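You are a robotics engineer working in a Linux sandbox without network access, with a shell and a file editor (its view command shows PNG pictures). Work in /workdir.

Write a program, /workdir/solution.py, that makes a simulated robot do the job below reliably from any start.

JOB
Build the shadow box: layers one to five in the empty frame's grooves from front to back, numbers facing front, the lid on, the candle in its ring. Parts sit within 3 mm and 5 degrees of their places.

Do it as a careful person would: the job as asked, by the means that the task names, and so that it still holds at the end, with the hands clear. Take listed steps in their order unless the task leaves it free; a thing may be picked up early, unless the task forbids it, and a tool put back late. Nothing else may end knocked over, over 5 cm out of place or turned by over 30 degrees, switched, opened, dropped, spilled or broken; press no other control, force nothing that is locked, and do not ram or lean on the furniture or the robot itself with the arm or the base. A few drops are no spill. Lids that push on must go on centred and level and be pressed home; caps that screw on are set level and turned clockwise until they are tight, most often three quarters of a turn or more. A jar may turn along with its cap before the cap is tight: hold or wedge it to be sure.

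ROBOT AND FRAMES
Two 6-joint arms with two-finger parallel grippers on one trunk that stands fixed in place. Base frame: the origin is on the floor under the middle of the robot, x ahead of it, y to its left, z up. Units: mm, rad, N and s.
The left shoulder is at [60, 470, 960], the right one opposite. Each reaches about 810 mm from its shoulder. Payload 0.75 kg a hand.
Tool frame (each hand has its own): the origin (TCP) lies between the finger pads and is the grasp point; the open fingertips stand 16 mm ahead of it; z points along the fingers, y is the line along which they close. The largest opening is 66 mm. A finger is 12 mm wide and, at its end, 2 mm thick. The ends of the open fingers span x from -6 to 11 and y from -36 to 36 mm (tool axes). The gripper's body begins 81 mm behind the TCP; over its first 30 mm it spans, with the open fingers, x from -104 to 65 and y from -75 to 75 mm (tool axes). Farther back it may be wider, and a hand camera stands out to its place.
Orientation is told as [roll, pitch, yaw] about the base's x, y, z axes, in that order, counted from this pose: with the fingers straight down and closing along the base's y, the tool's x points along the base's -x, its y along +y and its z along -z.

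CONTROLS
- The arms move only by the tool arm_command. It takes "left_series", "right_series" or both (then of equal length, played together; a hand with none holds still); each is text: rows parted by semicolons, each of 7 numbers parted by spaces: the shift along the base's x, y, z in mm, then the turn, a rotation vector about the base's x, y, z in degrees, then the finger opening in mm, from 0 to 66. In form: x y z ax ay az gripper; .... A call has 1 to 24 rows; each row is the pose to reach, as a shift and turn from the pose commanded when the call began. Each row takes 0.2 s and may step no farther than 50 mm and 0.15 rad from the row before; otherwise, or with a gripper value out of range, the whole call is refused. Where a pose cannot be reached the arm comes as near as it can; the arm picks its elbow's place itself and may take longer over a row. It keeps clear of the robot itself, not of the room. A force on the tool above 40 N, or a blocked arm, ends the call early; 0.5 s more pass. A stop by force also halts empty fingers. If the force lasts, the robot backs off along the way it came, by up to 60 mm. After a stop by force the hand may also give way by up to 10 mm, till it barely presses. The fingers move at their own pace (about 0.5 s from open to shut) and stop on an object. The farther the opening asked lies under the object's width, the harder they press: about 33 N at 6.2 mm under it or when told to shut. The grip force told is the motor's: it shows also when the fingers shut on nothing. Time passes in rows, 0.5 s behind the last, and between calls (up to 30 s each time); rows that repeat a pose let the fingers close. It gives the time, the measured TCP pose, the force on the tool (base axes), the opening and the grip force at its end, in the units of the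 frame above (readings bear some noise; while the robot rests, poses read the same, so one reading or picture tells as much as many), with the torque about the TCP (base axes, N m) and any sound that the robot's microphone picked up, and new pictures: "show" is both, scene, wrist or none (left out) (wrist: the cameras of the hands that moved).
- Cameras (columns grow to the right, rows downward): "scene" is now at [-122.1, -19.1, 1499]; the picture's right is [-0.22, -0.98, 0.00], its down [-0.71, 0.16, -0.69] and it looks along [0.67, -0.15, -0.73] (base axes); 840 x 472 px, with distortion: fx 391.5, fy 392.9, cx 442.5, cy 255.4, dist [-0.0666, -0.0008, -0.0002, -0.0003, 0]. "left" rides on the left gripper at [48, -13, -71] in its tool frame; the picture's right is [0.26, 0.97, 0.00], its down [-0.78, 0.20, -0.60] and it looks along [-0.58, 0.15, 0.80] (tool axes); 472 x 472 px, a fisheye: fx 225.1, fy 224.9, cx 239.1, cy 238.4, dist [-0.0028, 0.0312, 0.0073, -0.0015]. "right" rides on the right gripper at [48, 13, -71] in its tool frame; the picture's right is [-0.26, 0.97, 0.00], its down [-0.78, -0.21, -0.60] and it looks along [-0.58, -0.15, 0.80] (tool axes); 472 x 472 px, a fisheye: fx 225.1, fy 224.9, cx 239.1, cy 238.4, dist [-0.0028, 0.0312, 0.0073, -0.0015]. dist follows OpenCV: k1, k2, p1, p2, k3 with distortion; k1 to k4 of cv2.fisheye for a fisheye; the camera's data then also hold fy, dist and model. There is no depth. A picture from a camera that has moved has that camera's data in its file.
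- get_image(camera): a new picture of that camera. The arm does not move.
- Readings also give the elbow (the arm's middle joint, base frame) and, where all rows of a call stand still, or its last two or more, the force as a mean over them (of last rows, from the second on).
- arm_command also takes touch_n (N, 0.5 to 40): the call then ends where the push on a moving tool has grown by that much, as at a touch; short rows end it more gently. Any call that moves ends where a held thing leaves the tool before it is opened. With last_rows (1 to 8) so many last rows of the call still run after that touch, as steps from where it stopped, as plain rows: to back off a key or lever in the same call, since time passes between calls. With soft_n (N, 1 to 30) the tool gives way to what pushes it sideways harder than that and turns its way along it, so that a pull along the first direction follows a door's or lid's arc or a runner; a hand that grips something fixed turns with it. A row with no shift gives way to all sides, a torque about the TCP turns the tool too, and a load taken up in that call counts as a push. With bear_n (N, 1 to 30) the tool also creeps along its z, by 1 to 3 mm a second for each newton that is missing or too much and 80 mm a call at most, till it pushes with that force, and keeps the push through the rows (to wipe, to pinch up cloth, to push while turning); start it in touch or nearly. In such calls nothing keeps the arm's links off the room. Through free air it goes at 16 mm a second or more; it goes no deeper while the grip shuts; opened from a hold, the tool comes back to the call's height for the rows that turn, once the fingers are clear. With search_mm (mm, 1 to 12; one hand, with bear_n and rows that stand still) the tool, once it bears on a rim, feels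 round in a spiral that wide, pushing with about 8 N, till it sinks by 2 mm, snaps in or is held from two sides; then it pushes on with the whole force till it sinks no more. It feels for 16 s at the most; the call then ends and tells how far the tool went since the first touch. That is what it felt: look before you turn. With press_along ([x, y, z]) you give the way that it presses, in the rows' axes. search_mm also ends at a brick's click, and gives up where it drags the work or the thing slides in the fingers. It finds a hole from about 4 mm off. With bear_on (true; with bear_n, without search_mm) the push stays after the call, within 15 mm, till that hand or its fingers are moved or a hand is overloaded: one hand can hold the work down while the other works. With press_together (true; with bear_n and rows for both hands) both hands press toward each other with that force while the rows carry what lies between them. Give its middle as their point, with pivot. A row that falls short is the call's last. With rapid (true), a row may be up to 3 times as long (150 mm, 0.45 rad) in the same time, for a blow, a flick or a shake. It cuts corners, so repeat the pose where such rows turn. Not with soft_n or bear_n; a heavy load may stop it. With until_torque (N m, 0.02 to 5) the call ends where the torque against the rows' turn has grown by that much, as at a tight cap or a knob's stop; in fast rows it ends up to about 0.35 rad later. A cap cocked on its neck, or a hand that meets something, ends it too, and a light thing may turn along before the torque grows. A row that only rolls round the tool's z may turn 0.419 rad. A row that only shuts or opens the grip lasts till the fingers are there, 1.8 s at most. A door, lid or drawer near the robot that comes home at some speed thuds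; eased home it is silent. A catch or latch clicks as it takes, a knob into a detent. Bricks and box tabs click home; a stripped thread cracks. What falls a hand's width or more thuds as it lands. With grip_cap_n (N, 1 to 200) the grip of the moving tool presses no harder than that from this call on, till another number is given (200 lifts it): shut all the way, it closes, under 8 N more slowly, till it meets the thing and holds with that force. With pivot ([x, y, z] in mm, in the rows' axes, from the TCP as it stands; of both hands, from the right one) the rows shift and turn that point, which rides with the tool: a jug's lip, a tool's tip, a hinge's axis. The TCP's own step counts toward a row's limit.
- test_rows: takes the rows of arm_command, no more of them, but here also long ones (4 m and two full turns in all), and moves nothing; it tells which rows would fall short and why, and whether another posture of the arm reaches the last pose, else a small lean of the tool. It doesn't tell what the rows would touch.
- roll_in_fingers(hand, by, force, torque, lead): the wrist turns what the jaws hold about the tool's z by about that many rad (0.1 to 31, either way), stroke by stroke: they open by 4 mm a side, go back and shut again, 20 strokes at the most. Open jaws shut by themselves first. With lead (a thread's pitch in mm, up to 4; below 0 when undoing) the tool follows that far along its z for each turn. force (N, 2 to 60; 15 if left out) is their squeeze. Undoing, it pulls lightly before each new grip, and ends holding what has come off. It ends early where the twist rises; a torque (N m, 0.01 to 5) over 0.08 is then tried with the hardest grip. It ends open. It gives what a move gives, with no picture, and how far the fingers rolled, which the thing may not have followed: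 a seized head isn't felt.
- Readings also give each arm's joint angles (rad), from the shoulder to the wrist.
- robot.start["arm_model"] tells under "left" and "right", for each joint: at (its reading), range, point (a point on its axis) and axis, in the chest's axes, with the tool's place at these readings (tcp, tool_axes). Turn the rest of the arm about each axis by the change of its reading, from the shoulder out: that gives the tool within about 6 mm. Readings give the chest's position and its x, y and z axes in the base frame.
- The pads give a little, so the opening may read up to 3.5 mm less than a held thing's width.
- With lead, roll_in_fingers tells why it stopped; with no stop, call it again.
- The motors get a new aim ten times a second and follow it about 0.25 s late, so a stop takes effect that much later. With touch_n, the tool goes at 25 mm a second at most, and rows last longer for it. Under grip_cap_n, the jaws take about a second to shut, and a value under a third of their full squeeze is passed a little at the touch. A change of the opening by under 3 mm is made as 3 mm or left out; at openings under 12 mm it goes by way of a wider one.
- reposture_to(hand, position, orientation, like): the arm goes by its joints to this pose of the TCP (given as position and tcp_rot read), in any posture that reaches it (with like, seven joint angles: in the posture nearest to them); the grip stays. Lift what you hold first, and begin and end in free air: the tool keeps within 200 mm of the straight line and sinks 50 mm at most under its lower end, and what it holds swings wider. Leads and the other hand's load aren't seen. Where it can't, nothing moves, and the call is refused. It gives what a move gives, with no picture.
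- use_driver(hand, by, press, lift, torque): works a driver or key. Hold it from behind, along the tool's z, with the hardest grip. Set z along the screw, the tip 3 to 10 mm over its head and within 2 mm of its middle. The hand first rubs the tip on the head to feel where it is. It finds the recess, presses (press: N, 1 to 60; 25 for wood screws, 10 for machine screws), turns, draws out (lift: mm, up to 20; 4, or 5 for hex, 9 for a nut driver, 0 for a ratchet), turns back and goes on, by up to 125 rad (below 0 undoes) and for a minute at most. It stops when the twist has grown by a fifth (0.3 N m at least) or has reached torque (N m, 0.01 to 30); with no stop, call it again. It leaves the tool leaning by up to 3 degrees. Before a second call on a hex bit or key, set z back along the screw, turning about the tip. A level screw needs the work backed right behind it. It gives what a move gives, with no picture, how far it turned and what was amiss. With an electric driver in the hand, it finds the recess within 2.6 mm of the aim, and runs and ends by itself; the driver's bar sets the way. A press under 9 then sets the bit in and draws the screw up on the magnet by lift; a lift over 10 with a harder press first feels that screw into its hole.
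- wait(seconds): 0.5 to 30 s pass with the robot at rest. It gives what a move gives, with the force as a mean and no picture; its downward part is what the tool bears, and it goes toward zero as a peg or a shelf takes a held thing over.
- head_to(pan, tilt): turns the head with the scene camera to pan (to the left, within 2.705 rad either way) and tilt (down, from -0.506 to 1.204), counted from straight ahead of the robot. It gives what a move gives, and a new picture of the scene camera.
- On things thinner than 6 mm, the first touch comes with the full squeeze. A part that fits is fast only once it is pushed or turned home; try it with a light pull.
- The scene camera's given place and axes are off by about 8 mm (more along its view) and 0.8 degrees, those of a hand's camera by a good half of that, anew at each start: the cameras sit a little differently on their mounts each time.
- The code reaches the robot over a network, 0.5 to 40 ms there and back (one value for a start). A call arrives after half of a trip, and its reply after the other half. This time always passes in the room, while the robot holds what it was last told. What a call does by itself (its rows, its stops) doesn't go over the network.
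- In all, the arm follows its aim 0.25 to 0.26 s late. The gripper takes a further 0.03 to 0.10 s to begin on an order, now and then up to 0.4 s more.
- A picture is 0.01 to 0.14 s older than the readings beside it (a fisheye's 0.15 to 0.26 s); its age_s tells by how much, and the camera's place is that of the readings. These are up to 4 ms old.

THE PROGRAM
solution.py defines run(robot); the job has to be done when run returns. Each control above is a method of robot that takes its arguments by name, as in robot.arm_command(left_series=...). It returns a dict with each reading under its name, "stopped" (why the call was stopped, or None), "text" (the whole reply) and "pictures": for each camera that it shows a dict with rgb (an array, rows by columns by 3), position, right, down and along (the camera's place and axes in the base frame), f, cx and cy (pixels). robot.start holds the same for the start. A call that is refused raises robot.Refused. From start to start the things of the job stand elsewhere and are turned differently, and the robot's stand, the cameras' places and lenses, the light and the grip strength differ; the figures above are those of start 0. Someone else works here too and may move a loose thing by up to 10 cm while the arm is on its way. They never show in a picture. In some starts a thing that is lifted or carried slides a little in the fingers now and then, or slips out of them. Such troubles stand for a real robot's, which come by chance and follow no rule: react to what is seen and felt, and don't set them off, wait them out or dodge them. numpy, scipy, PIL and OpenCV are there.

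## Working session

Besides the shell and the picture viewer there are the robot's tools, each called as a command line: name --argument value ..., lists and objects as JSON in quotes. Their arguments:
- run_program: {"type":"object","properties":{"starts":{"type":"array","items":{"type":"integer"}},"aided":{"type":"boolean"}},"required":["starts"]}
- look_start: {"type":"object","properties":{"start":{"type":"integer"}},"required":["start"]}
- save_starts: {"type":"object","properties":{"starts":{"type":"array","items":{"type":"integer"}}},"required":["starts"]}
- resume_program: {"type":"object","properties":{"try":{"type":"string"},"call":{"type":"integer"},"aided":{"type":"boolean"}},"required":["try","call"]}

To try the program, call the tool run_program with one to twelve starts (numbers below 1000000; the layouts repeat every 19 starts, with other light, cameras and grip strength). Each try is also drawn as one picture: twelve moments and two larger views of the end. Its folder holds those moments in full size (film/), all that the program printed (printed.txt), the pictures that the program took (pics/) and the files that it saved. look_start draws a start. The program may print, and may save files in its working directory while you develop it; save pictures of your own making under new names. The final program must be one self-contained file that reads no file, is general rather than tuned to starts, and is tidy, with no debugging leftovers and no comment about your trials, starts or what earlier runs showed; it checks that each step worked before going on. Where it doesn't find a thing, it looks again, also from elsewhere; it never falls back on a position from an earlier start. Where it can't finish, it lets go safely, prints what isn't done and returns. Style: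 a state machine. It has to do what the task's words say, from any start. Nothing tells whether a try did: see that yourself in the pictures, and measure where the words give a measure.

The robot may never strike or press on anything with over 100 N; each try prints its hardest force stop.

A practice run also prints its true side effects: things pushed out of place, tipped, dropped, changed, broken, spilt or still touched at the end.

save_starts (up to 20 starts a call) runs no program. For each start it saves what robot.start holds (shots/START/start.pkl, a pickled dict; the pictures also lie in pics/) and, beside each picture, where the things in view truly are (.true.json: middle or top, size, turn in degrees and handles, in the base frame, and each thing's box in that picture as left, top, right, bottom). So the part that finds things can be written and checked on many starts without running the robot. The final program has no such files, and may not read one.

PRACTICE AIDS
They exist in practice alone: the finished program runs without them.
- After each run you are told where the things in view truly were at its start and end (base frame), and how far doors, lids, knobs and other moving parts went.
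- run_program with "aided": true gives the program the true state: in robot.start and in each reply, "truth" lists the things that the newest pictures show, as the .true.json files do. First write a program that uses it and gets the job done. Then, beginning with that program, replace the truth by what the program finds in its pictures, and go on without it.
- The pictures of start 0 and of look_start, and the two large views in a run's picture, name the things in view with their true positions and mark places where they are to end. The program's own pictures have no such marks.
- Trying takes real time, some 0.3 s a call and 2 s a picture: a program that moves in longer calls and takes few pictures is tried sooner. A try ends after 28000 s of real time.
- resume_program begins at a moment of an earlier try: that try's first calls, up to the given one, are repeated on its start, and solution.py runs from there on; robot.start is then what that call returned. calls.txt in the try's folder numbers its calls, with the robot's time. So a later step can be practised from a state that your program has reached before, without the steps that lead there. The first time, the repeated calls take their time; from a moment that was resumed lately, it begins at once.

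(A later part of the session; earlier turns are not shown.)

```bash
cd /workdir && cat src/70_job.py
```

```text
# ---------------------------------------------------------------- the job

FIRST_LOOK, LATER_LOOK = np.array([0.035] * 3 + [11.0] * 3), np.array([0.014] * 3 + [4.0] * 3)
HEAD_LOOK = np.array([0.012] * 3 + [6.0] * 3)
HEAD_POSES = ((0.0, 0.95), (0.35, 1.05), (-0.35, 0.85))
SEARCH_SPOTS = ((330, 380, 1030), (330, 120, 1030), (470, 250, 1030))  # for the left hand; mirrored for the right
TROUBLES_PER_PART = 8
# Where a part may wait for its turn, counted from just over its seat, in the frame's axes.
STAGING = ((0, 0, 0), (0, 25, 0), (0, 0, 90))
# Where a part is aimed at each try, along the frame's x and y, counted in its play.
DITHER = ((0, 0), (0, 0), (1.5, 1), (-1.5, -1), (1.5, -1), (-1.5, 1))


class Job:
    """The state machine.  Each state is a method that returns the next one."""

    def __init__(self, robot):
        self.robot, self.bench = robot, Bench()
        self.arms = {hand: Arm(robot, hand) for hand in HANDS}
        self.todo, self.tries, self.inspected = list(PARTS), 0, False
        self.plan = self.hold = self.origin = None

    def run(self):
        state = self.begin
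        while state:
            try:
                state = state()
            except (Trouble, self.robot.Refused) as trouble:
                print(f"Trouble with {title(self.part.name) if self.todo else 'the way back'}: {trouble}")
                for arm in self.arms.values():
                    arm.mishaps.append(arm.tool)
                state = self.back_off if self.troubles <= TROUBLES_PER_PART else self.give_up

    # ---- shorthands

    @property
    def part(self):
        return self.todo[0]

    @property
    def body(self):
        return self.bench.things[self.part.name]

    @property
    def worker(self):
        return self.arms[self.plan.hand]

    @property
    def watcher(self):
        return self.other(self.worker)

    @property
    def troubles(self):
        return len(self.arms["left"].mishaps)

    @property
    def pass_mark(self):
        """How well a thing has to fit a picture; less is asked where poor light keeps causing trouble."""
        return GOOD_FIT - 0.02 * self.troubles

    def other(self, arm):
        return next(one for one in self.arms.values() if one is not arm)

    def seat(self, height=0.0):
        """Where the part is aimed, at a height over its place."""
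        dither = pose([*np.multiply(DITHER[self.tries], self.part.play), height])
        return self.bench.things[self.plan.base].pose @ dither @ self.plan.seat

    def miss(self, height):
        """How far the held part's feet are from where they are aimed at a height, in the axes of its base."""
        offsets = apply(self.worker.tool @ self.hold, self.part.feet) - apply(self.seat(height), self.part.feet)
        return offsets @ self.bench.things[self.plan.base].pose[:3, :3]

    def height(self):
        return self.miss(0)[:, 2].mean()

    def lined_up(self, height, play):
        return np.all(np.abs(self.miss(height)) < (*play, 4.0))

    def down_to(self, height):
        return np.all(self.miss(height)[:, 2] < 3.5) and np.all(np.abs(self.miss(height)[:, :2]) < 4.5)

    # ---- moving

    def load_of(self, arm):
        """The body that an arm holds, if any, at its present place."""
        if self.hold is None or arm is not self.worker:
            return []
        self.body.pose = arm.tool @ self.hold
        return [self.body]

    def room_for(self, arm):
        """A function that tells how far an arm and its load are from all else at a tool pose, up to 25 mm."""
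        load = self.load_of(arm)
        obstacles = self.bench.bodies(but=load) + OFF_LIMITS + self.other(arm).bodies()
        return lambda tool: clearance(limbs(arm.hand, tool, max(arm.width, arm.opening))
                                      + [Body(one.shape, tool @ self.hold) for one in load], obstacles, 25)

    def travel(self, arm, *goals):
        """Takes an arm to the first of the goals that it has a free way to."""
        for goal in goals:
            path = Maze(arm.hand, arm.tool, goal, self.room_for(arm)).way()
            if path:
                arm.move(path, 20 if self.load_of(arm) else 30)
                self.load_of(arm)
                return
        raise Trouble(f"the {arm.hand} arm has no free way")

    def aim(self, height, run_up, play):
        """Brings the held part to a height over its seat."""
        self.worker.home_in(self.seat(height) @ inverse(self.hold), run_up, self.room_for(self.worker),
                            lambda: self.lined_up(height, play))

    def close_in(self, height, play):
        """Brings the open fingers to a height over their grip on the part, and looks whether they are there."""
        arm = self.worker

        def goal():
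            return lifted(self.body.pose @ self.plan.grip, height)

        def is_there(slack=1.0):
            return np.all(np.abs((arm.tool - goal())[:3, 3]) < slack * play)

        for _ in range(4):
            arm.home_in(goal(), self.part.over + RUN_IN - height, self.room_for(arm), is_there)
            self.locate(arm, self.part.name)
            if is_there(1.4):
                return
        raise Trouble("the hand does not get to it")

    def park(self, arm):
        if np.linalg.norm(arm.tool[:3, 3] - PARKED[arm.hand][:3, 3]) > 60:
            self.travel(arm, PARKED[arm.hand])
        if not self.load_of(arm) and arm.opening < 66:
            arm.grip(66.0)

    def park_both(self):
        for arm in sorted(self.arms.values(), key=lambda one: self.plan is not None and one is self.worker):
            self.park(arm)

    def go_and_look(self, arm, points, dislike, hiding, busy=()):
        obstacles = self.bench.bodies() + OFF_LIMITS + self.other(arm).bodies() + list(busy)
        sample = View(self.robot.start["pictures"][arm.hand])
        self.travel(arm, *lookouts(arm, sample, points, dislike, hiding, obstacles)[:4])

    def lower(self, depth, force):
        """Lowers the held part in short steps till it is at a height over its seat, or is held up."""
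        arm, heights = self.worker, [self.height()]
        while heights[-1] > depth + 1.5 and arm.push < force and (len(heights) < 5 or heights[-5] > heights[-1] + 3.5):
            if heights[-1] > self.part.mouth:
                arm.move([lifted(arm.tool, -9)], 4)
            else:
                arm.move([self.seat(max(heights[-1] - 9, depth - 2.5)) @ inverse(self.hold)], 5, 0.8)
            heights.append(self.height())

    # ---- seeing

    def overviews(self):
        """Pictures of the bench, from the head and then from the free hands, each with its arm and its likely error."""
        for pan, tilt in HEAD_POSES:
            yield View(self.robot.head_to(pan=pan, tilt=tilt)["pictures"]["scene"]), None, HEAD_LOOK
        for arm in self.arms.values():
            for x, y, z in () if self.load_of(arm) else SEARCH_SPOTS:
                self.travel(arm, pose([x, y * SIDE[arm.hand], z], TOOL_DOWN))
                yield arm.look(), arm, FIRST_LOOK
            self.park(arm)

    def locate(self, arm, name):
        """Finds from a hand's camera where that hand truly is, and where a thing and its neighbours stand."""
        bench, view = self.bench, arm.look()
        root = bench.members(name)[0]
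        near = [one for one in bench.standing()
                if one == "mat" or np.linalg.norm(bench.things[one].middle - bench.things[root].middle) < 260]
        for spread in (LATER_LOOK, FIRST_LOOK, 1.6 * FIRST_LOOK)[not arm.located:]:
            fit, qualities = bench.register(view, arm.bodies(), self.other(arm).bodies(), spread, near)
            if qualities.get(root, 0) > self.pass_mark:
                arm.learn(view.pose @ inverse(arm.mount))
                bench.platform.pose = pose((arm.tool - arm.reading)[:3, 3] * [1, 1, 0])
                return view
            fit.undo()
        raise Trouble(f"{title(root)} is not where it was")

    def watch(self):
        """Finds from both hand cameras where the frame is, the held part over it, and the part in the fingers."""
        worker, watcher, part, body = self.worker, self.watcher, self.part, self.body
        body.pose = worker.tool @ part.snug(self.hold)
        own, side, group = worker.look(), watcher.look(), self.bench.group("frame")
        holding, looking, frame = worker.bodies(), watcher.bodies(), group[:1]
        scene = self.bench.bodies() + holding + looking
        sights = [(side, frame), (own, frame), (side, [body])] + [(own, [body])] * (not part.flat)

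        def attempt(widely):
            pushing = Freedom(group, pose(frame[0].middle), (0.0002, 0.0002, 0.02, 3.0, 3.0, 0.05))
            watching = Freedom([side] + looking, side.pose, LATER_LOOK / 4)
            carrying = Freedom([own, body] + holding, own.pose, LATER_LOOK)
            sliding = Freedom([body], worker.tool @ part.between_pads(self.hold),
                              (0.004, 0.05, 0.004 if part.flat else 0.03, 2.0, 0.3, 2.0))
            fit = Fit(scene, sights, [pushing, watching, sliding, carrying])
            if widely:
                Fit(scene, sights[:1], [pushing, watching]).search(200).refine((3,))
                Fit(scene, sights[3:] or sights[2:], [sliding]).search(200)
                Fit(scene, sights[1:3], [carrying]).search()
                Fit(scene, sights[2:], [sliding]).search(200)
            return fit.refine((3, 2, 1.5, 1.5))

        fit = best_of(attempt, (False, True))
        if min(fit.quality_of([0, 1]), fit.quality_of(range(2, len(sights)))) < self.pass_mark:
            fit.undo()
            raise Trouble("it or the frame is not where it should be")
        worker.learn(own.pose @ inverse(worker.mount))
        self.hold = inverse(worker.tool) @ body.pose

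    def sits(self):
        """Tells from the hand cameras whether the part that has been let go is in its place."""
        arms = [self.watcher] + [self.worker] * (not self.part.flat)
        sights, body = [(self.locate(arm, "frame"), [self.body]) for arm in arms], self.body
        scene, place = self.bench.bodies() + self.watcher.bodies() + self.worker.bodies(), body.middle
        seated = Fit(scene, sights, [Freedom([body], pose(place), (0.004, 0.004, 0.004, 0.5, 0.5, 0.5))])
        if seated.refine().undo().weakest_of(range(len(arms))) > GOOD_FIT:
            return True
        astray = Fit(scene, sights, [Freedom([body], pose(place), (0.03, 0.03, 0.01, 3, 3, 10))]).search().refine()
        if astray.quality > 0.75 and astray.evidence > 60:
            return np.linalg.norm(body.middle - place) < 3
        astray.undo()
        if not self.part.flat:
            self.lose_sight()
        return self.part.flat  # a layer that is down in its groove may show too little of itself

    def lose_sight(self):
        """Notes that the part has to be looked for anew."""
        if self.part.flat:
            self.bench.support[self.part.name], self.inspected = "unknown", False
        else:
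            self.bench.forget(self.part.name)

    # ---- states

    def begin(self):
        for arm in self.arms.values():
            self.park(arm)
            arm.calibrate()
        return self.survey

    def survey(self):
        if not self.todo:
            return None
        missing = [name for name in STANDING if name not in self.bench.support]
        for view, viewer, spread in self.overviews():
            hiding = [body for arm in self.arms.values() if arm is not viewer for body in arm.bodies()]
            missing = self.bench.update(view, viewer.bodies() if viewer else [], hiding, spread, missing)
            if not missing:
                self.park_both()
                return self.carry if self.hold is not None else self.choose if self.inspected else self.inspect_holder
        raise Trouble(f"{title(missing[0])} is not to be seen")

    def inspect_holder(self):
        bench, holder = self.bench, self.bench.things["holder"].pose
        arm = self.arms["left" if holder[1, 3] > 0 else "right"]
        points = apply(holder, [(x, y, 109) for x in (-44, 44) for y in SLOT_PLACES])
        self.go_and_look(arm, points, lambda away: 4 * (away @ holder[:3, 0]) ** 2 + (away[:, 0] > 0), [])
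        view = self.locate(arm, "holder")
        if bench.support[self.part.name] != "unknown":
            bench.face_layers(view, arm.bodies())
        elif not bench.find_layer(view, self.part.name, arm.bodies()):
            raise Trouble("it does not stand in the holder")
        self.inspected = True
        return self.choose

    def choose(self):
        part = self.part
        self.plan = plan_for(part, self.body.pose, "frame", part.seat, self.bench, self.arms)
        if self.plan is None and not part.flat:
            self.plan = relay_for(part, self.bench, self.arms)
        if self.plan is None:
            raise Trouble("no grip reaches both places")
        self.body.pose = self.body.pose @ self.plan.turn
        self.park(self.watcher)
        return self.reach

    def reach(self):
        arm = self.worker
        self.travel(arm, arm.raised(self.body.pose @ self.plan.grip, 75, LIFT_SLANT))
        arm.calibrate()
        self.locate(arm, self.part.name)
        arm.opening = self.part.opening + 35 * self.part.flat * max(0.0, lean_of(self.body.pose) - 0.1)
        return self.grasp

    def grasp(self):
        arm, part = self.worker, self.part
        self.close_in(part.over, np.array([2.5, 2.5, 5.0]))
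        self.close_in(0, np.array([1.5, 1.5, 2.0]))
        arm.grip(0.0)
        if arm.empty:
            arm.grip(part.opening)
            self.lose_sight()
            raise Trouble("the fingers shut on nothing")
        self.hold, self.origin = part.snug(inverse(arm.tool) @ self.body.pose), self.body.pose
        self.bench.support[part.name] = "hand"
        return self.lift

    def lift(self):
        self.worker.rise(self.part.lift, LIFT_SLANT)
        return self.carry

    def carry(self):
        arm, axes, self.tries = self.worker, self.bench.things["frame"].pose[:3, :3], 0
        goals = [pose(axes @ shift) @ self.seat(self.part.clear + 20) @ inverse(self.hold) for shift in STAGING]
        room = self.room_for(arm)
        costs = [rank + arm.strain(goal) - min(room(goal), 20) / 3 for rank, goal in enumerate(goals)]
        self.travel(arm, *(goals[rank] for rank in np.argsort(costs) if costs[rank] < np.inf or rank == 0))
        return self.post_watcher if self.plan.base == "frame" else self.set_aside

    def set_aside(self):
        self.aim(15, self.part.clear, (3, 3))
        self.lower(0, 5)
        return self.release

    def post_watcher(self):
        part, frame, low = self.part, self.bench.things["frame"].pose, self.seat(self.part.mouth + 5)
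        points = np.vstack([apply(low, part.feet), apply(low, (self.body.shape.low + self.body.shape.high) / 2),
                            apply(frame, part.marks)])
        hiding = limbs(self.plan.hand, low @ inverse(self.hold), part.thickness) + self.bench.bodies(but=[self.body])
        busy = [body for height in (self.plan.release, part.mouth, part.clear)
                for body in limbs(self.plan.hand, self.seat(height) @ inverse(self.hold), part.opening)]
        self.go_and_look(self.watcher, points, lambda away: part.dislike(away @ frame[:3, :3]), hiding, busy)
        self.locate(self.watcher, "frame")
        self.watch()
        return self.align

    def align(self):
        part, hover = self.part, self.part.mouth + 5
        self.aim(part.clear, 20, (2.5, 2.5))
        for _ in range(6):
            self.watch()
            if self.lined_up(hover, np.multiply(part.play, 1.4)):
                return self.insert
            self.aim(hover, part.clear + 15 - hover, part.play)
        raise Trouble("it cannot be lined up")

    def insert(self):
        part, force = self.part, 7 + self.part.firmness * self.tries
        self.lower(part.engaged, force)
        self.watch()
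        if self.down_to(part.engaged):
            self.lower(self.plan.release, force)
            if self.down_to(max(part.releases)):
                return self.release
        if self.tries + 1 == len(DITHER):
            raise Trouble("it does not go in")
        self.tries += 1
        self.worker.rise(part.clear + 10 - self.height())
        return self.align

    def release(self):
        self.worker.grip(self.part.thickness + 10.0)
        self.hold, self.tries = None, 0
        self.body.pose, self.bench.support[self.part.name] = self.seat(), self.plan.base
        self.worker.rise(60)
        return self.check

    def check(self):
        if self.plan.base != "frame":
            del self.bench.support[self.part.name]
        elif self.sits():
            del self.todo[0]
            for arm in self.arms.values():
                arm.mishaps.clear()
        else:
            raise Trouble("it does not sit in its place")
        self.park_both()
        return self.survey

    def back_off(self):
        """Draws the hands straight up out of the work and parks them, to look at the bench anew."""
        if self.hold is not None and self.worker.empty:
            if self.down_to(self.part.mouth - 5):
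                return self.release
            self.worker.grip(self.part.thickness + 10.0)
            self.hold, self.body.pose = None, self.origin
            self.lose_sight()
        for arm in self.arms.values():
            for _ in range(6):
                load, higher = self.load_of(arm), lifted(arm.tool, 25)
                gap = clearance(gripper(arm.tool, arm.width) + load, self.bench.bodies(but=load))
                if gap < 15 and arm.strain(higher) < np.inf:
                    arm.move([higher], 10)
        self.park_both()
        self.bench.upset = True
        return self.begin

    def give_up(self):
        """Sets a held part down where it came from, clears the hands and tells what is left."""
        troubles = Trouble, self.robot.Refused
        if self.hold is not None:
            arm, self.tries = self.worker, 0
            self.plan = replace(self.plan, base="mat", seat=inverse(self.bench.things["mat"].pose) @ self.origin)
            with suppress(*troubles):
                self.back_off()
                self.carry()
                self.aim(20, self.part.clear, (2, 2))
            with suppress(*troubles):
                for _ in range(60):
                    if arm.push < 5:
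                        arm.move([lifted(arm.tool, -8)], 5)
            self.hold = None
            arm.grip(self.part.thickness + 10.0)
        with suppress(*troubles):
            self.back_off()
        print("Not done:", ", ".join(title(part.name) for part in self.todo) or "parking the hands")


def run(robot):
    Job(robot).run()
```

```bash
cd /workdir && cat src/40_arm.py src/50_bench.py
```

```text
# ---------------------------------------------------------------- the arms' build

UPPER_ARM, UPPER_BEND, FOREARM, WRIST_TO_TCP = 306.0, 0.197, 300.0, 199.7
JOINT_LOW = np.array([-3.05, -1.81, 0.04, -3.05, -1.83, -3.05])
JOINT_HIGH = np.array([3.05, 1.22, 3.10, 3.05, 2.19, 3.05])
WRIST_TO_TOOL = np.array([[0.0, 0, 1], [0, 1, 0], [-1, 0, 0]])
TOOL_DOWN = np.diag([-1.0, 1.0, -1.0])


def shoulder(hand):
    return np.array([60.0, 470.0 * SIDE[hand], 960.0])


def forearm_axes(joints):
    return Rotation.from_euler("ZY", np.stack([joints[..., 0], joints[..., 1] + joints[..., 2] - np.pi / 2], -1))


def elbow_of(hand, joints):
    swing, lift = joints[..., 0], joints[..., 1] + UPPER_BEND
    way = np.stack([np.sin(lift) * np.cos(swing), np.sin(lift) * np.sin(swing), np.cos(lift)], -1)
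    return shoulder(hand) + UPPER_ARM * way


def tool_of(hand, joints):
    """The tool pose for six joint angles, all counted as on the right arm."""
    forearm = forearm_axes(joints)
    axes = (forearm * Rotation.from_euler("XYX", joints[3:])).as_matrix() @ WRIST_TO_TOOL
    return pose(elbow_of(hand, joints) + forearm.apply([FOREARM, 0, 0]) + WRIST_TO_TCP * axes[:, 2], axes)


def joints_of(hand, tools):
    """Joint angles for tool poses, and how far each wrist centre then is from the shoulder."""
    reach = tools[..., :3, 3] - WRIST_TO_TCP * tools[..., :3, 2] - shoulder(hand)
    stretch = np.linalg.norm(reach, axis=-1)
    bend = np.arccos(np.clip((stretch ** 2 - UPPER_ARM ** 2 - FOREARM ** 2) / (2 * UPPER_ARM * FOREARM), -1, 1))
    lift = np.arccos(reach[..., 2] / stretch) - np.arctan2(FOREARM * np.sin(bend), UPPER_ARM + FOREARM * np.cos(bend))
    arm = np.stack([np.arctan2(reach[..., 1], reach[..., 0]), lift - UPPER_BEND, bend + UPPER_BEND], -1)
    wrist = forearm_axes(arm).inv() * Rotation.from_matrix(tools[..., :3, :3] @ WRIST_TO_TOOL.T)
    return np.concatenate([arm, wrist.as_euler("XYX")], -1), stretch


def limbs(hand, tool, width):
    """The bodies of an arm, from the fingers to the elbow."""
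    joints = joints_of(hand, tool)[0]
    return gripper(tool, width) + [Body(FOREARM_SHAPE, pose(elbow_of(hand, joints), forearm_axes(joints).as_matrix()))]


class Trouble(Exception):
    """A step did not work out."""


class Arm:
    """One arm.  Its readings are put right by joint offsets that are learnt from pictures."""

    # Each joint has to travel this far to get over its friction and play.
    RUN_UP = np.array([0.025, 0.05, 0.05, 0.04, 0.035, 0.035])
    # This much is lost to friction before the joints turn back from a descent.
    SLACK = np.array([0, -0.026, -0.008, 0, 0.003, 0])

    def __init__(self, robot, hand):
        self.robot, self.hand = robot, hand
        self.offsets, self.calibrated, self.located = np.zeros(9), False, False
        self.mishaps = []  # the tool's pose at each trouble with the present part
        self.doubt = np.diag([0.012] * 3 + [0.045] * 3 + [8.0] * 3) ** 2
        self.note(robot.start)
        self.aim, self.opening = self.reading, min(66.0, self.width)
        first = View(robot.start["pictures"][hand])
        self.mount, self.tints = inverse(self.reading) @ first.pose, [first.tint]

    def note(self, reply):
        axes = Rotation.from_euler("xyz", reply[self.hand + "_tcp_rot"]).as_matrix() @ TOOL_DOWN
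        self.reading = pose(reply[self.hand + "_position"], axes)
        self.width, self.push = reply[self.hand + "_grip_width"], reply[self.hand + "_contact_force"][2]

    def _tool(self, offsets):
        return pose(offsets[6:]) @ tool_of(self.hand, joints_of(self.hand, self.reading)[0] + offsets[:6])

    @property
    def tool(self):
        return self._tool(self.offsets)

    @property
    def empty(self):
        """Whether fingers that were told to shut have nothing between them."""
        return self.width < 0.1

    def bodies(self):
        return limbs(self.hand, self.tool, self.width)

    def strain(self, tools):
        """A cost for tool poses: 0 at ease, 1 close to a limit of the arm, infinite beyond.

        When troubles repeat, poses like those at which they came cost more, so that other ones are tried.
        """
        joints, stretch = joints_of(self.hand, pose(-self.offsets[6:]) @ tools)
        room = np.minimum(joints - JOINT_LOW, JOINT_HIGH - joints).min(-1)
        nearness = np.max([(stretch - 520) / 65, (330 - stretch) / 90, (0.45 - room) / 0.33,
                           (0.55 - joints[..., 4]) / 0.33], axis=0)
        alike = sum(np.linalg.norm((tools - mishap) * [1, 1, 1, 0.003], axis=(-2, -1)) < 0.45
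                    for mishap in self.mishaps[1:])
        return np.where(nearness > 1.2, np.inf, np.maximum(nearness, 0) ** 2) + 0.7 * alike

    def learn(self, tool):
        """One Kalman step on the offsets, from the tool pose that a picture showed."""
        def miss(offsets):
            guess = self._tool(offsets)
            return np.concatenate([tool[:3, 3] - guess[:3, 3], turn_of(tool @ inverse(guess))])

        self.doubt = self.doubt + np.diag([0.003] * 6 + [1.2] * 3) ** 2
        slope = np.array([miss(self.offsets) - miss(self.offsets + step) for step in np.eye(9) * 1e-4]).T * 1e4
        gain = self.doubt @ slope.T @ inverse(slope @ self.doubt @ slope.T + np.diag([0.1] * 3 + [0.0005] * 3) ** 2)
        for _ in range(2):
            self.offsets = self.offsets + gain @ miss(self.offsets)
        self.doubt, self.located = self.doubt - gain @ slope @ self.doubt, True

    def _send(self, rows, **options):
        text = ";".join(" ".join(f"{value:.3f}" for value in (*row, self.opening)) for row in rows)
        reply = self.robot.arm_command(**{self.hand + "_series": text}, **options)
        self.note(reply)
        return reply["stopped"]

    def move(self, path, pace=25.0, gain=1.0):
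        """Leads the tool through poses at up to pace mm a row (one figure, or one for each leg).

        gain is the share that is made good of how far the last move fell short.
        """
        joints = joints_of(self.hand, pose(-self.offsets[6:]) @ np.array(path))[0] - self.offsets[:6]
        corners = [blend(self.aim, self.reading, gain)] + [tool_of(self.hand, angles) for angles in joints]
        aims = []
        for start, end, step in zip(corners, corners[1:], np.broadcast_to(pace, len(joints))):
            way = max(np.linalg.norm(end[:3, 3] - start[:3, 3]), 300 * np.linalg.norm(turn_of(end @ inverse(start))))
            aims += [blend(start, end, share) for share in np.linspace(0, 1, 2 + int(way / step))[1:]]
        aims.append(aims[-1])
        self.aim = corners[0]
        for first in range(0, len(aims), 24):
            batch = aims[first:first + 24]
            stopped = self._send([(*(aim[:3, 3] - self.aim[:3, 3]), *turn_of(aim @ inverse(self.aim)) / DEG)
                                  for aim in batch])
            self.aim = batch[-1]
            if stopped or np.linalg.norm(self.reading[:3, 3] - self.aim[:3, 3]) > 45:
                self.aim = self.reading
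                raise Trouble(f"the {self.hand} arm stopped: {stopped or 'it fell short'}")
            if self.opening == 0 and self.empty:
                raise Trouble("it has slipped out of the fingers")

    def raised(self, tool, height, slant):
        """A tool pose lifted by a height; near full stretch it is drawn in towards the shoulder, by up to a slant."""
        joints, stretch = joints_of(self.hand, pose(-self.offsets[6:]) @ lifted(tool, height))
        inward = np.clip(stretch - 585, 0, slant * height)
        return pose([-inward * np.cos(joints[0]), -inward * np.sin(joints[0]), height]) @ tool

    def rise(self, height, slant=0.0):
        """Goes up from the end of a descent, straight and gently at first."""
        tools = [self.tool, lifted(self.tool, min(height, 20)), self.raised(self.tool, height, slant)]
        joints = joints_of(self.hand, np.array(tools))[0]
        self.move([tool_of(self.hand, angles + self.SLACK) for angles in joints], [14, 7, 15])

    def _swing(self, tool, run_up, room):
        """Poses that lead to the top of a descent so that every joint has had its run-up, as far as there is room."""
        above = lifted(tool, run_up)
        there, here, beyond = joints_of(self.hand, np.array([above, tool, lifted(tool, -30)]))[0]
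        extra, needed = np.zeros(6), min(8.0, room(above) - 1)

        def swung(angles):
            one = tool_of(self.hand, there + angles)
            return lifted(one, max(0.0, above[2, 3] - one[2, 3]))

        for joint, wanted in enumerate(self.RUN_UP):
            likely = -1 if there[joint] - beyond[joint] < -0.006 else 1
            for side in (likely, -likely):
                wider = extra.copy()
                wider[joint] = side * np.clip(wanted - side * (there[joint] - here[joint]), 0, wanted)
                if room(swung(wider)) >= needed:
                    extra = wider
                    break
        rise = lifted(self.tool, max(0.0, above[2, 3] - self.tool[2, 3]))
        return [rise] + [swung(share * extra) for share in (1, 1, 0.7, 0.45, 0.28, 0.15, 0.05)]

    def home_in(self, tool, run_up, room, is_there):
        """Comes straight down to a pose again and again, each time the same way so that friction repeats.

        It ends when is_there says so; room tells how far a tool pose is from all obstacles.
        """
        descent = [lifted(tool, height) for height in (run_up, 8, 4, 2, 0, 0)]
        for attempt in range(12):
            swing = self._swing(tool, run_up, room)
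            self.move(swing + descent, [14] * len(swing) + [7] * len(descent), 1.0 if attempt < 2 else 0.5)
            if self.push > 8:
                raise Trouble(f"the {self.hand} hand has met something")
            if is_there():
                return

    def grip(self, opening):
        self.opening = opening
        self._send([np.zeros(6)] * 2)

    def look(self):
        view = View(self.robot.get_image(camera=self.hand)["pictures"][self.hand])
        self.tints.append(view.tint)
        view.pose, view.tint = self.tool @ self.mount, np.median(self.tints, axis=0)
        return view

    def calibrate(self):
        """Finds from the fingertips in the picture how the camera sits on the hand, if that is not known yet."""
        if self.calibrated or self.opening < 66:
            return
        view, tool = self.look(), self.tool
        tips = [Body(FINGER_TIPS[side], tool @ pose([0, side * self.width / 2, 0])) for side in (1, -1)]
        fit = Fit(tips, [(view, tips)], [Freedom([view], view.pose, (0.006, 0.006, 0.006, 3, 3, 6))])
        if fit.search().refine().quality > 0.6:
            self.mount, self.calibrated = inverse(tool) @ view.pose, True


# ---------------------------------------------------------------- what is where

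SHAPES = {"mat": MAT, "sample": SAMPLE, "frame": FRAME, "lid": LID, "candle": CANDLE, "holder": HOLDER, **LAYERS}
STANDING = ("mat", "sample", "frame", "lid", "candle", "holder")
WHOLE_BENCH = ((400, 0), (260, 680))
ON_THE_MAT = (0.0002, 0.0002, 0.01, 2.5, 2.5, 0.05)
NUDGED = (0.0002, 0.0002, 0.06, 8.0, 8.0, 0.05)
IN_A_SLOT = (0.04, 0.001, 0.004, 0.8, 0.4, 0.1)
ASKEW = (0.03, 0.002, 0.015, 3.0, 1.5, 0.3)
ON_ITS_SIDE = pose([0, 40, 15], [np.pi / 2, 0, 0])


def title(name):
    return f"layer {name}" if name in LAYERS else f"the {name}"


def in_slot(holder, y, reversed_, lean=0.0):
    return holder @ pose([0, y, SLOT_FLOOR], [lean, 0, 0]) @ pose(turn=np.pi * reversed_ * UP)


class Bench:
    """The things as last seen, and which of them stand in the holder or on the frame."""

    def __init__(self):
        self.things, self.support, self.platform = {}, {}, Body(PLATFORM, pose())
        self.upset = False  # whether the candle may have fallen over

    def group(self, name):
        return [self.things[member] for member in self.members(name)]

    def bodies(self, but=()):
        return [body for body in self.things.values() if body not in but] + [self.platform]

    def standing(self):
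        """The names of the things that stand on the mat by themselves, and of the mat."""
        return [name for name in self.things if name not in self.support]

    def members(self, name):
        """The name of the thing that carries this one, followed by those of all that it carries."""
        root = self.support.get(name, name)
        return [root] + [part for part, under in self.support.items() if under == root]

    def forget(self, name):
        del self.things[name]
        self.support.pop(name, None)

    def register(self, view, riders, hiding, spread, roots):
        """Puts a camera and some things right by each other, and tells how well each of them fits the picture.

        riders are bodies that move with the camera; hiding are others that may be in the way.
        """
        freedoms, sights, owners = [Freedom([view] + riders, view.pose, spread)], [], []
        for root in roots:
            group, shown = self.group(root), self._shown(root)
            freedoms.append(Freedom(group, pose(group[0].middle), ON_THE_MAT))
            freedoms += [Freedom([layer], layer.pose, ASKEW if layer.pose[2, 3] > MAT_TOP + 14 else IN_A_SLOT)
                         for layer in group[1:] if root == "holder"]
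            sights += [(view, [body]) for body in shown]
            owners += [root] * len(shown)
        fit = Fit(self.bodies() + riders + hiding, sights, freedoms)
        fit.search().refine((4, 3))
        for root in roots:
            if root != "mat":
                self._follow(view, root, fit.scene)
        fit.refine((2, 1.5))
        own = {root: [owner == root for owner in owners] for root in roots}
        return fit, {root: fit.weakest_of(own[root]) for root in roots if fit.count_of(own[root]) >= 25}

    def _shown(self, root):
        """The bodies by which a thing is known in a picture; layers inside the frame are too dark for that."""
        return [self.things[name] for name in self.members(root) if root != "frame" or name not in LAYERS]

    def _follow(self, view, name, scene):
        """Moves a thing that fits a picture poorly to a place near by, if it fits better there."""
        group, sights = self.group(name), [(view, self._shown(name))]
        before = Fit(scene, sights, [Freedom(group, pose(group[0].middle), ON_THE_MAT)])
        if before.refine((2,)).quality < 0.8:
            fit = Fit(scene, sights, [Freedom(group, pose(group[0].middle), NUDGED)])
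            if fit.search(300).refine((3, 2)).quality < before.quality + 0.05:
                fit.undo()

    def update(self, view, riders, hiding, spread, wanted):
        """Checks in an overview that things stand where they did, looks for those that don't, and lists the missing."""
        qualities = self.register(view, riders, hiding, spread, self.standing())[1] if self.things else {}
        doubtful = [name for name in wanted if qualities.get(name, 0) < GOOD_FIT]
        return [name for name in doubtful if not self.find(view, name, riders + hiding)]

    def face_layers(self, view, hiding):
        """Finds for each layer in the holder which way it faces and leans, by its outline and its white label."""
        for number in self.members("holder")[1:]:
            layer, start, guesses = self.things[number], self.things[number].pose, []
            label = [(tab_place(number) + x, 0, z) for x in (-6.5, 6.5) for z in range(94, 110, 2)]
            for turn in (0, np.pi):
                layer.pose = start @ pose(turn=turn * UP)
                fit = Fit(self.bodies() + hiding, [(view, [layer])], [Freedom([layer], layer.pose, IN_A_SLOT)])
                quality = fit.search(100).refine().quality
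                colour = WHITE if apply(inverse(layer.pose), view.pose[:3, 3])[1] < 0 else LAYER_COLOURS[number]
                guesses.append((quality + view.colour_share(colour, apply(layer.pose, label)), layer.pose))
            layer.pose = min(guesses, key=best_first)[1]

    def find_layer(self, view, number, hiding):
        """Looks for a layer that may have left its slot, in that slot and leaning on top of the holder."""
        layer, holder = self.things[number], self.things["holder"].pose
        last = inverse(holder) @ layer.pose
        y = min(SLOT_PLACES, key=lambda place: abs(place - last[1, 3]))

        def attempt(way):
            height, x, lean = way
            layer.pose = holder @ pose([x, 0, height]) @ in_slot(pose(), y, last[0, 0] < 0, lean * DEG)
            fit = Fit(self.bodies() + hiding, [(view, [layer])],
                      [Freedom([layer], layer.pose, 3 * np.array(ASKEW) if height else IN_A_SLOT)])
            return fit.search(200).refine()

        ways = [(0, 0, 0)] + [(SLOT_DEPTH, x, lean) for x in (-25, 0, 25) for lean in (-23, -11, 11, 23)]
        if best_of(attempt, ways, 0.1).quality < 0.7:
            layer.pose = holder @ last
            return False
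        self.support[number] = "holder"
        return True

    def find(self, view, name, hiding):
        """Looks for a thing, with all that it carries, anywhere at first and later near where it was."""
        known = name in self.things
        group = self.group(name) if known else [Body(SHAPES[name], pose())]
        if name == "holder" and not known:
            places = likely_places(view, FULL_HOLDER, WHOLE_BENCH)[:12]
            guesses = sorted((self._filled_holder(view, place) for _, place in places), key=best_first)[:4]
        else:
            shape, region = merged(group), (group[0].pose[:2, 3], (170, 170)) if known else WHOLE_BENCH
            rests = [pose()] + [ON_ITS_SIDE] * (name == "candle" and self.upset)
            guesses = [(score, Body(shape, place))
                       for rest in rests for score, place in likely_places(view, shape, region, rest)[:5]]
        place = self._pick(view, guesses, self.bodies(but=group) + hiding)
        if place is None:
            return False
        motion = place @ inverse(group[0].pose)
        for body in group:
            body.pose = motion @ body.pose
        self.things[name] = group[0]
        if name == "holder" and not known:
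            for number, y in self._slots(view, place)[1].items():
                self.things[number] = Body(LAYERS[number], self._facing(view, place, y))
                self.support[number] = "holder"
        return True

    def _pick(self, view, guesses, others):
        """The pose of the guess that fits best, or None if none fits or standing cannot be told from lying."""
        found = []
        for score, body in guesses:
            start, freedom = body.pose, Freedom([body], pose(body.middle), (0.004, 0.004, 0.05, 4, 4, 4))
            quality = Fit(others + [body], [(view, [body])], [freedom]).search(300).refine().quality
            if quality > GOOD_FIT and score > 0.25:
                found.append((quality + score, self._levelled(view, body, start)))
        found.sort(key=best_first)
        stands = {place[2, 2] > 0.5 for merit, place in found if merit > found[0][0] - 0.12}
        return found[0][1] if len(stands) == 1 else None

    @staticmethod
    def _levelled(view, body, start):
        """The pose that rests on the mat as start does and looks most like the body's pose from this camera."""
        sight = body.middle - view.pose[:3, 3]
        place = body.pose[:3, 3] + sight * (start[2, 3] - body.pose[2, 3]) / sight[2]
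        return pose(place, (pose(turn=yaw_of(body.pose @ inverse(start)) * UP) @ start)[:3, :3])

    @staticmethod
    def _facing(view, holder, y):
        return in_slot(holder, y, apply(inverse(holder), view.pose[:3, 3])[1] > 0)

    @staticmethod
    def _slots(view, holder):
        """Tells by the colours of their top bars which layer stands in which slot, and how well that fits."""
        bar = [(x, 0, z) for x in range(-50, 51, 5) for z in (82, 86)]
        bars = np.array([[apply(in_slot(holder, y, False, lean * DEG), bar) for lean in range(-6, 7, 2)]
                         for y in SLOT_PLACES])
        shares = np.array([view.colour_share(colour, bars).max(1) for colour in LAYER_COLOURS.values()])
        rows, slots = linear_sum_assignment(-shares)
        return shares[rows, slots].mean(), {number: SLOT_PLACES[slot] for number, slot in zip(LAYER_COLOURS, slots)}

    def _filled_holder(self, view, place):
        score, slots = self._slots(view, place)
        layers = [Body(LAYERS[number], self._facing(view, place, y)) for number, y in slots.items()]
        return score, Body(merged([Body(HOLDER, place)] + layers), place)
```

```bash
cd /workdir && cat src/60_plan.py src/20_shapes.py
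```

```text
# ---------------------------------------------------------------- planning

PARKED = {hand: pose([270, 500 * SIDE[hand], 1040], TOOL_DOWN) for hand in HANDS}
RUN_IN = 22.0  # how far the fingers come straight down before they are just above a part
LIFT_SLANT = 0.15  # how far a part may go sideways for each mm that it is lifted from where it stood
OFF_LIMITS = [Body(Shape([box(*sides, GREY, False)]), pose()) for sides in (
    ((180, 900), (-900, 900), (700, 775)),  # the bench and the flat things on it
    ((760, 900), (-900, 900), (700, 1300)),  # the tools at its back
    ((-300, -150), (-90, 90), (830, 1600)))]  # the head's post


def pinch(yaw, tilt, pad=(2.9, 0, 8)):
    """The tool pose that has a point between its pads at the origin; tilt leans it to the camera's side (degrees)."""
    return pose(turn=yaw * DEG * UP) @ pose(turn=[0, -tilt * DEG, 0]) @ pose(turn=TOOL_DOWN) @ inverse(pose(pad))


@dataclass(eq=False)
class Part:
    """How a part may be held and how it goes home.  Heights count from where it rests."""

    name: object
    seat: np.ndarray  # its place, in the frame's axes
    spot: tuple  # where it is gripped
    pinches: list  # the tool poses that may grip it, counted from the spot
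    symmetry: int  # how many turns about its upright look alike
    thickness: float  # at the spot
    opening: float  # of the fingers that reach for it
    over: float  # the height where the fingertips are just above it
    lift: float  # the height that frees it from where it stands
    mouth: float  # the height where it meets the frame
    engaged: float  # the height where it is looked at again, to see that it has gone in
    clear: float  # the height where it may swing over the frame
    releases: list  # the heights at which it may be let go
    firmness: float  # how much harder it is pressed at each new try, N
    feet: list  # the points on it that have to be aimed
    play: tuple  # how well, along the frame's x and y
    marks: list  # the points on the frame that have to be seen meanwhile
    dislike: object  # a cost for each direction to watch from, in the frame's axes

    @property
    def flat(self):
        return self.name in LAYERS

    @property
    def turns(self):
        return [pose(turn=2 * np.pi * step / self.symmetry * UP) for step in range(self.symmetry)]

    def between_pads(self, hold):
        """The spot where it is held, with z up the part and y along the jaws, in the tool's axes."""
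        up = unit(hold[:3, 2] * [1, 0, 1])
        return pose(apply(hold, self.spot) * [1, 0, 1], np.stack([np.cross([0, 1, 0], up), [0, 1, 0], up], 1))

    def snug(self, hold):
        """A pose in the tool's axes, set true between the pads as the jaws do it."""
        pads = self.between_pads(hold)
        spin = yaw_of(inverse(pads) @ hold)
        return pads @ pose(turn=(np.pi * round(spin / np.pi) if self.flat else spin) * UP) @ inverse(pose(self.spot))


RIM_CORNERS = [(x, y, RIM) for x in (-70, 70) for y in (0, 66)]
PARTS = [
    Part(number, groove(number), spot=(tab_place(number), 0, 103),
         pinches=[pinch(yaw, tilt) for yaw in (0, 180) for tilt in range(-45, 61, 5)],
         symmetry=1, thickness=2, opening=15, over=28, lift=125, mouth=RIM - FLOOR, engaged=60, clear=118,
         releases=[5, 9, 13, 17, 21, 25], firmness=0,
         feet=[(-59, 0, 0), (59, 0, 0)], play=(0.4, 1.2), marks=RIM_CORNERS,
         dislike=lambda away: 4 * away[:, 0] ** 2 + 1.5 * away[:, 2] ** 2)
    for number in LAYERS
] + [
    Part("lid", LID_SEAT, spot=(0, 0, 45),
         pinches=[pinch(yaw, tilt) for yaw in range(0, 180, 15) for tilt in range(-30, 41, 10)],
         symmetry=2, thickness=19, opening=44, over=26, lift=60, mouth=7, engaged=0, clear=36,
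         releases=[0], firmness=4,
         feet=[(x, y, 0) for x in (-74, 74) for y in (-37, 37)], play=(0.7, 0.7), marks=RIM_CORNERS,
         dislike=lambda away: 3 * (np.abs(away[:, 0]) - np.abs(away[:, 1])) ** 2 + 8 * (away[:, 2] - 0.53) ** 2),
    Part("candle", CANDLE_SEAT, spot=(0, 0, 58),
         pinches=[pinch(0, tilt, (x, 0, 3 if abs(tilt) < 40 else 8)) for tilt in range(-65, 66, 5) for x in (-1, 3)]
         + [pinch(0, 5, (-3, 0, 3))],  # the most upright one that keeps the fingers off the lid
         symmetry=24, thickness=30, opening=56, over=30, lift=100, mouth=9.3, engaged=3, clear=34,
         releases=[3], firmness=2,
         feet=[(0, 0, 0)], play=(0.7, 0.7), marks=[(x, 92 + y, 21) for x in (-16, 16) for y in (-16, 16)],
         dislike=lambda away: 3 * np.minimum(away[:, 1], 0) ** 2 + 1.5 * away[:, 2] ** 2),
]


@dataclass(eq=False)
class Plan:
    """Which hand takes a part, how, and where it sets it down."""

    hand: str
    grip: np.ndarray  # the tool's pose in the part's axes
    turn: np.ndarray  # the like-looking turn of the part that the grip counts from
    base: str  # the thing on which the part is set down
    seat: np.ndarray  # the place, in that thing's axes
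    release: float  # the height over it at which the fingers open


def crowding(gap):
    return np.inf if gap < 1.5 else (max(0.0, 9 - gap) / 7.5) ** 2


def plan_for(part, place, base, seat, bench, arms):
    """The plan from a place to a seat that strains an arm least and keeps the hand farthest from all else, or None."""
    body, goal, turns = Body(SHAPES[part.name], place), bench.things[base].pose @ seat, part.turns
    others = bench.bodies(but=[bench.things[part.name]])

    def effort(hand, tool, height, slant=0.0):
        return arms[hand].strain(np.array([tool, arms[hand].raised(tool, height, slant)])).max()

    def room(hand, tool, opening):
        gap = clearance(limbs(hand, tool, opening), others, 9)
        return gap if gap < 1.5 else clearance(limbs(hand, lifted(tool, 25), opening), others, gap)

    def taking(hand, grip, turn):
        tool = place @ turn @ grip
        cost = max(effort(hand, tool, part.over + RUN_IN), effort(hand, tool, part.lift, LIFT_SLANT))
        if cost < np.inf:
            cost += crowding(min(room(hand, tool, part.opening), clearance([Body(HAND, tool)], [body], 9)))
        return cost

    def setting(hand, grip, turn, release):
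        tool = lifted(goal @ turn @ grip, release)
        cost = effort(hand, tool, part.clear + 20 - release) + (release / 20) ** 2
        if cost < np.inf:
            cost += crowding(room(hand, tool, part.thickness + 10))
        return cost

    best, best_cost = None, np.inf
    releases = part.releases if base == "frame" else [0]
    for grip in sorted((pose(part.spot) @ one for one in part.pinches), key=lambda grip: grip[2, 2]):
        for hand in HANDS:
            cost = 1.5 * (1 + grip[2, 2]) / (1 - np.cos(45 * DEG))
            if cost >= best_cost:
                continue
            taken, first = min((taking(hand, grip, turn), index) for index, turn in enumerate(turns))
            if cost + taken >= best_cost:
                continue
            placed, last, release = min((setting(hand, grip, turn, release), index, release)
                                        for index, turn in enumerate(turns) for release in releases)
            cost += taken + placed
            if cost < best_cost:
                best, best_cost = Plan(hand, grip, turns[first], base, seat @ turns[last], release), cost
    return best


def relay_for(part, bench, arms):
    """A plan that sets a part on a free spot of the mat from where it can be brought home, or None."""
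    body, mat = bench.things[part.name], bench.things["mat"]
    halfway = (body.middle + apply(bench.things["frame"].pose, part.seat[:3, 3])) / 2
    spots = [pose([x, y, 0]) for x in range(-320, 321, 40) for y in range(-80, 81, 40)]
    spots = [spot for spot in sorted(spots, key=lambda spot: np.linalg.norm((mat.pose @ spot)[:3, 3] - halfway))
             if clearance([Body(body.shape, mat.pose @ spot)], bench.bodies(but=[body, mat]), 35) >= 35]
    for spot in spots[:12]:
        if plan_for(part, mat.pose @ spot, "frame", part.seat, bench, arms):
            plan = plan_for(part, body.pose, "mat", spot, bench, arms)
            if plan:
                return plan
    return None


class Maze:
    """Finds for an arm a way between two tool poses; room tells how far a tool pose is from all obstacles."""

    SWEEP = np.array([2, 2, 1.5, 1, 1, 1])  # about how far each joint swings the hand
    BENT = np.array([-np.inf, -np.inf, 0.7, -np.inf, 0.1, -np.inf])  # keeps the elbow and the wrist from going straight

    def __init__(self, hand, start, goal, room):
        self.hand, self.room = hand, room
        self.first, self.last = joints_of(hand, np.array([start, goal]))[0]
        self.ends = [(tool[:3, 3], room(tool)) for tool in (start, goal)]
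        self.low = np.min([JOINT_LOW + 0.1, self.first, self.last], axis=0)
        self.high = np.max([JOINT_HIGH - 0.1, self.first, self.last], axis=0)
        self.least_outreach = min(130, self._outreach(start) - 10, self._outreach(goal) - 10)
        self.random = np.random.default_rng(0)

    def _outreach(self, tool):
        """How far the wrist is from the upright through the shoulder, near which the arm swings wildly."""
        return np.linalg.norm((apply(tool, -WRIST_TO_TCP * UP) - shoulder(self.hand))[:2])

    def _length(self, start, end):
        return np.abs((end - start) * self.SWEEP).max()

    def _steps(self, corners):
        return np.vstack([np.linspace(start, end, 2 + int(self._length(start, end) / 0.12))[1:]
                          for start, end in zip(corners, corners[1:])])

    def _free(self, corners, margin):
        for joints in self.random.permutation(self._steps(corners)):
            tool = tool_of(self.hand, joints)
            needed = min(margin, *(gap - 3 + 0.1 * np.linalg.norm(tool[:3, 3] - place) for place, gap in self.ends))
            if self._outreach(tool) < self.least_outreach or self.room(tool) < needed:
                return False
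        return True

    def _arched(self):
        for rise in np.arange(6)[:, None] * [0, -0.08, 0, 0, 0.08, 0]:
            inner = [self.first + share * (self.last - self.first) + rise for share in (0.04, 0.96)]
            corners = [self.first, *np.clip(inner, self.low, self.high), self.last]
            if self._free(corners, 25):
                return corners
        return None

    def _grown(self):
        """Grows a tree of free moves from each end till the two meet, then cuts the corners."""
        trees = [[self.first]], [[self.last]]
        for attempt in range(500):
            own, other = trees[attempt % 2], trees[1 - attempt % 2]
            aim = self.first + self.random.uniform(0, 1, 6) * (self.last - self.first) + self.random.normal(0, 0.4, 6)
            branch = min(own, key=lambda chain: self._length(chain[-1], aim))
            step = (aim - branch[-1]) * self.random.uniform(0.2, 0.9) / self._length(branch[-1], aim)
            node = np.clip(branch[-1] + step, np.maximum(self.low, self.BENT), self.high)
            if not self._free([branch[-1], node], 20):
                continue
            own.append(branch + [node])
            meeting = min(other, key=lambda chain: self._length(chain[-1], node))
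            if self._free([node, meeting[-1]], 20):
                corners = (own[-1] + meeting[::-1])[::1 - 2 * (attempt % 2)]
                for index in range(len(corners) - 2, 0, -1):
                    if self._free([corners[index - 1], corners[index + 1]], 20):
                        del corners[index]
                return corners
        return None

    def way(self):
        corners = self._arched() or self._grown()
        return corners and [tool_of(self.hand, joints) for joints in self._steps(corners)]


def lookouts(arm, sample, points, dislike, scene, obstacles):
    """Tool poses from which an arm's camera sees some points well, the best first.

    sample is a picture of that camera; dislike gives a cost for each direction to look from.
    """
    azimuth, elevation, distance, roll = np.array(np.meshgrid(
        np.arange(0, 360, 10) * DEG, np.array([22, 32, 42, 55]) * DEG, (200, 240, 290), np.arange(-90, 91, 30) * DEG)
    ).reshape(4, -1)
    away = np.stack([np.cos(azimuth) * np.cos(elevation), np.sin(azimuth) * np.cos(elevation), np.sin(elevation)], 1)
    right = unit(np.cross(UP, away))
    cameras = np.tile(np.eye(4), (len(away), 1, 1))
    cameras[:, :3, :3] = (np.stack([right, np.cross(right, away), -away], 2)
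                          @ Rotation.from_euler("ZX", np.stack([roll, np.full_like(roll, -22 * DEG)], 1)).as_matrix())
    cameras[:, :3, 3] = points.mean(0) + distance[:, None] * away
    tools = cameras @ inverse(arm.mount)
    cost = arm.strain(tools) + dislike(away) + (distance - 200) / 80 + 0.1 * roll ** 2
    found = []
    for index in np.argsort(cost)[:min(1500, np.isfinite(cost).sum())]:
        if len(found) >= 3 and cost[index] > sorted(entry[0] for entry in found)[2]:
            break
        bodies, eye = limbs(arm.hand, tools[index], 66), cameras[index, :3, 3]
        if clearance(bodies, obstacles, 25) < 25:
            continue
        sample.pose = cameras[index]
        seen = cast(scene + bodies, eye, unit(points - eye))[0] > np.linalg.norm(points - eye, axis=1) - 10
        seen &= sample.inside(sample.project(points), 15)
        found.append((cost[index] + 6 * (1 - seen.mean()), tools[index]))
    return [tool for _, tool in sorted(found, key=lambda entry: entry[0])]


# ---------------------------------------------------------------- the things

MAT_TOP = 749.0
WOOD, RIB, GROOVE, PAPER = (160, 127, 84), (205, 178, 125), (108, 88, 58), (215, 205, 170)
WALNUT, KNOB, BRASS, WAX = (68, 52, 45), (98, 70, 60), (175, 135, 45), (205, 198, 168)
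FLAME, TEAL, WHITE, BLACK = (205, 150, 60), (60, 112, 111), (215, 215, 215), (2, 2, 2)
LAYER_COLOURS = {1: (42, 85, 58), 2: (125, 36, 44), 3: (42, 135, 132), 4: (98, 76, 138), 5: (31, 49, 100)}
GREY, ANY_LAYER = (55, 55, 58), (60, 60, 90)
SCENERY_HEIGHTS = {1: 30, 2: 40, 3: 45, 4: 60, 5: 85}

# The frame's axes: x to the right as seen from the front, y from its front face to the back, z up from the mat.
BASE, FLOOR, RIM = 10.3, 12.0, 106.0
LID_SEAT = pose([0, 33, 99])
CANDLE_SEAT = pose([0, 92, FLOOR])
SLOT_FLOOR, SLOT_DEPTH, SLOT_PLACES = 8.0, 13.0, (-60, -30, 0, 30, 60)


def groove(number):
    return pose([0, 4 + 10 * number, FLOOR])


def tab_place(number):
    return 22.0 * (number - 3)


def both_sides(xs, ys, zs, colour):
    return [box([side * x for x in xs], ys, zs, colour) for side in (1, -1)]


def frame_solids():
    solids = [box((-70, 70), (0, 115), (0, BASE), WOOD), box((-54, 54), (63, 65.9), (21, 96), PAPER)]
    solids += both_sides((60, 70), (0, 66), (0, RIM), WOOD) + both_sides((54, 60), (6, 60), (0, 99), GROOVE)
    for ys in ((0, 6), (60, 66)):
        solids += [box((-61, 61), ys, zs, WOOD) for zs in ((0, 21.2), (95.4, RIM))]
        solids += both_sides((53.5, 61), ys, (0, 100), WOOD)
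    for rib in range(6):
        solids += both_sides((54, 60), (max(6, 7.6 + 10 * rib - 2 * (rib == 0)), min(60, 10.4 + 10 * rib)),
                             (RIM - 0.3, RIM), RIB)
    angles = np.arange(17) * np.pi / 8
    for pair in zip(angles, angles[1:]):
        corners = [(r * np.cos(a), r * np.sin(a), z) for r in (16.7, 22) for a in pair for z in (-6.7, 9.3)]
        solids.append(Solid(apply(CANDLE_SEAT, corners), BRASS))
    return solids


def lid_solids(y=0.0, z=0.0):
    return [box((-74, 74), (y - 37, y + 37), (z, z + 33.5), WOOD), column((0, y), [(9.5, z + 30), (9.5, z + 53)], KNOB)]


def layer_shape(number):
    """A layer stands on its origin, with x to the right as seen from its numbered side."""
    x, colour = tab_place(number), LAYER_COLOURS[number]
    return Shape([box((-59, 59), (-1, 1), (0, 10), colour), box((-59, 59), (-1, 1), (78, 90), colour),
                  *both_sides((54, 59), (-1, 1), (0, 90), colour),
                  box((-58, 58), (-0.99, 0.99), (5, SCENERY_HEIGHTS[number]), colour, traced=False),
                  box((x - 10, x + 10), (-1, 1), (89, 113), colour), box((x - 8, x + 8), (-1.1, 0), (91, 111), WHITE)])


FRAME = Shape(frame_solids())
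LID = Shape(lid_solids())
SAMPLE = Shape([box((-70, 70), (0, 66), (0, RIM), WOOD), box((-70, 70), (0, 115), (0, BASE), WOOD),
                *lid_solids(33, 99)])
CANDLE = Shape([column((0, 0), [(15, 0), (15, 68.5)], WAX), column((0, 0), [(2, 68), (3.5, 76), (0.5, 88)], FLAME)])
HOLDER = Shape([box((-66, 66), (-75, 75), (0, 21), WALNUT)])
FULL_HOLDER = Shape(HOLDER.solids + [box((-59, 59), (y - 3, y + 3), (20, 98), ANY_LAYER) for y in SLOT_PLACES])
LAYERS = {number: layer_shape(number) for number in LAYER_COLOURS}
MAT = Shape([box((-390, 390), (-117.5, 117.5), (-9, 0), TEAL)])
PLATFORM = Shape([box((-400, 186), (-620, 620), (800, 835), GREY, traced=False)])


def finger_shape(side, whole):
    """One finger with y counted from its pad: whole and roomy, or only its tip, to be looked for in pictures."""
    if whole:
        profile = (18, -15), (25, -22), (28, -32), (24, -75), (-28, -75), (-26, -40), (-14, -15)
        pieces = [[(x, y, 17) for x in (-3, 9) for y in (0, 2)]
                  + [(x, y, -16) for x in (-14, 18.5) for y in (2.5, 17)],
                  [(x, y, z) for x, z in profile for y in (2.5, 18 if z > -20 else 30)]]
    else:
        pieces = [[(x, y, 16) for x in (-2.05, 7.86) for y in (0.07, 1.5)]
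                  + [(14.9, 2.2, -8), (-10.2, 2.2, -8), (12.7, 11.9, -8), (-10.2, 11.9, -8)]]
    shape = Shape([Solid([(x, side * y, z) for x, y, z in piece], BLACK, not whole) for piece in pieces])
    shape.edges = shape.edges[shape.edges[:, :2, 2].max(1, initial=0) > 0]
    return shape


FINGERS = {side: finger_shape(side, True) for side in (1, -1)}
FINGER_TIPS = {side: finger_shape(side, False) for side in (1, -1)}
HAND = Shape([box((-104, 66), (-75, 75), (-135, -81), BLACK, False), box((28, 70), (-35, 35), (-81, -64), BLACK, False),
              box((-45, 45), (-50, 50), (-245, -135), BLACK, False)])
FOREARM_SHAPE = Shape([box((-40, 300), (-45, 45), (-45, 45), BLACK, False)])


def gripper(tool, width):
    return [Body(HAND, tool)] + [Body(FINGERS[side], tool @ pose([0, side * width / 2, 0])) for side in (1, -1)]
```

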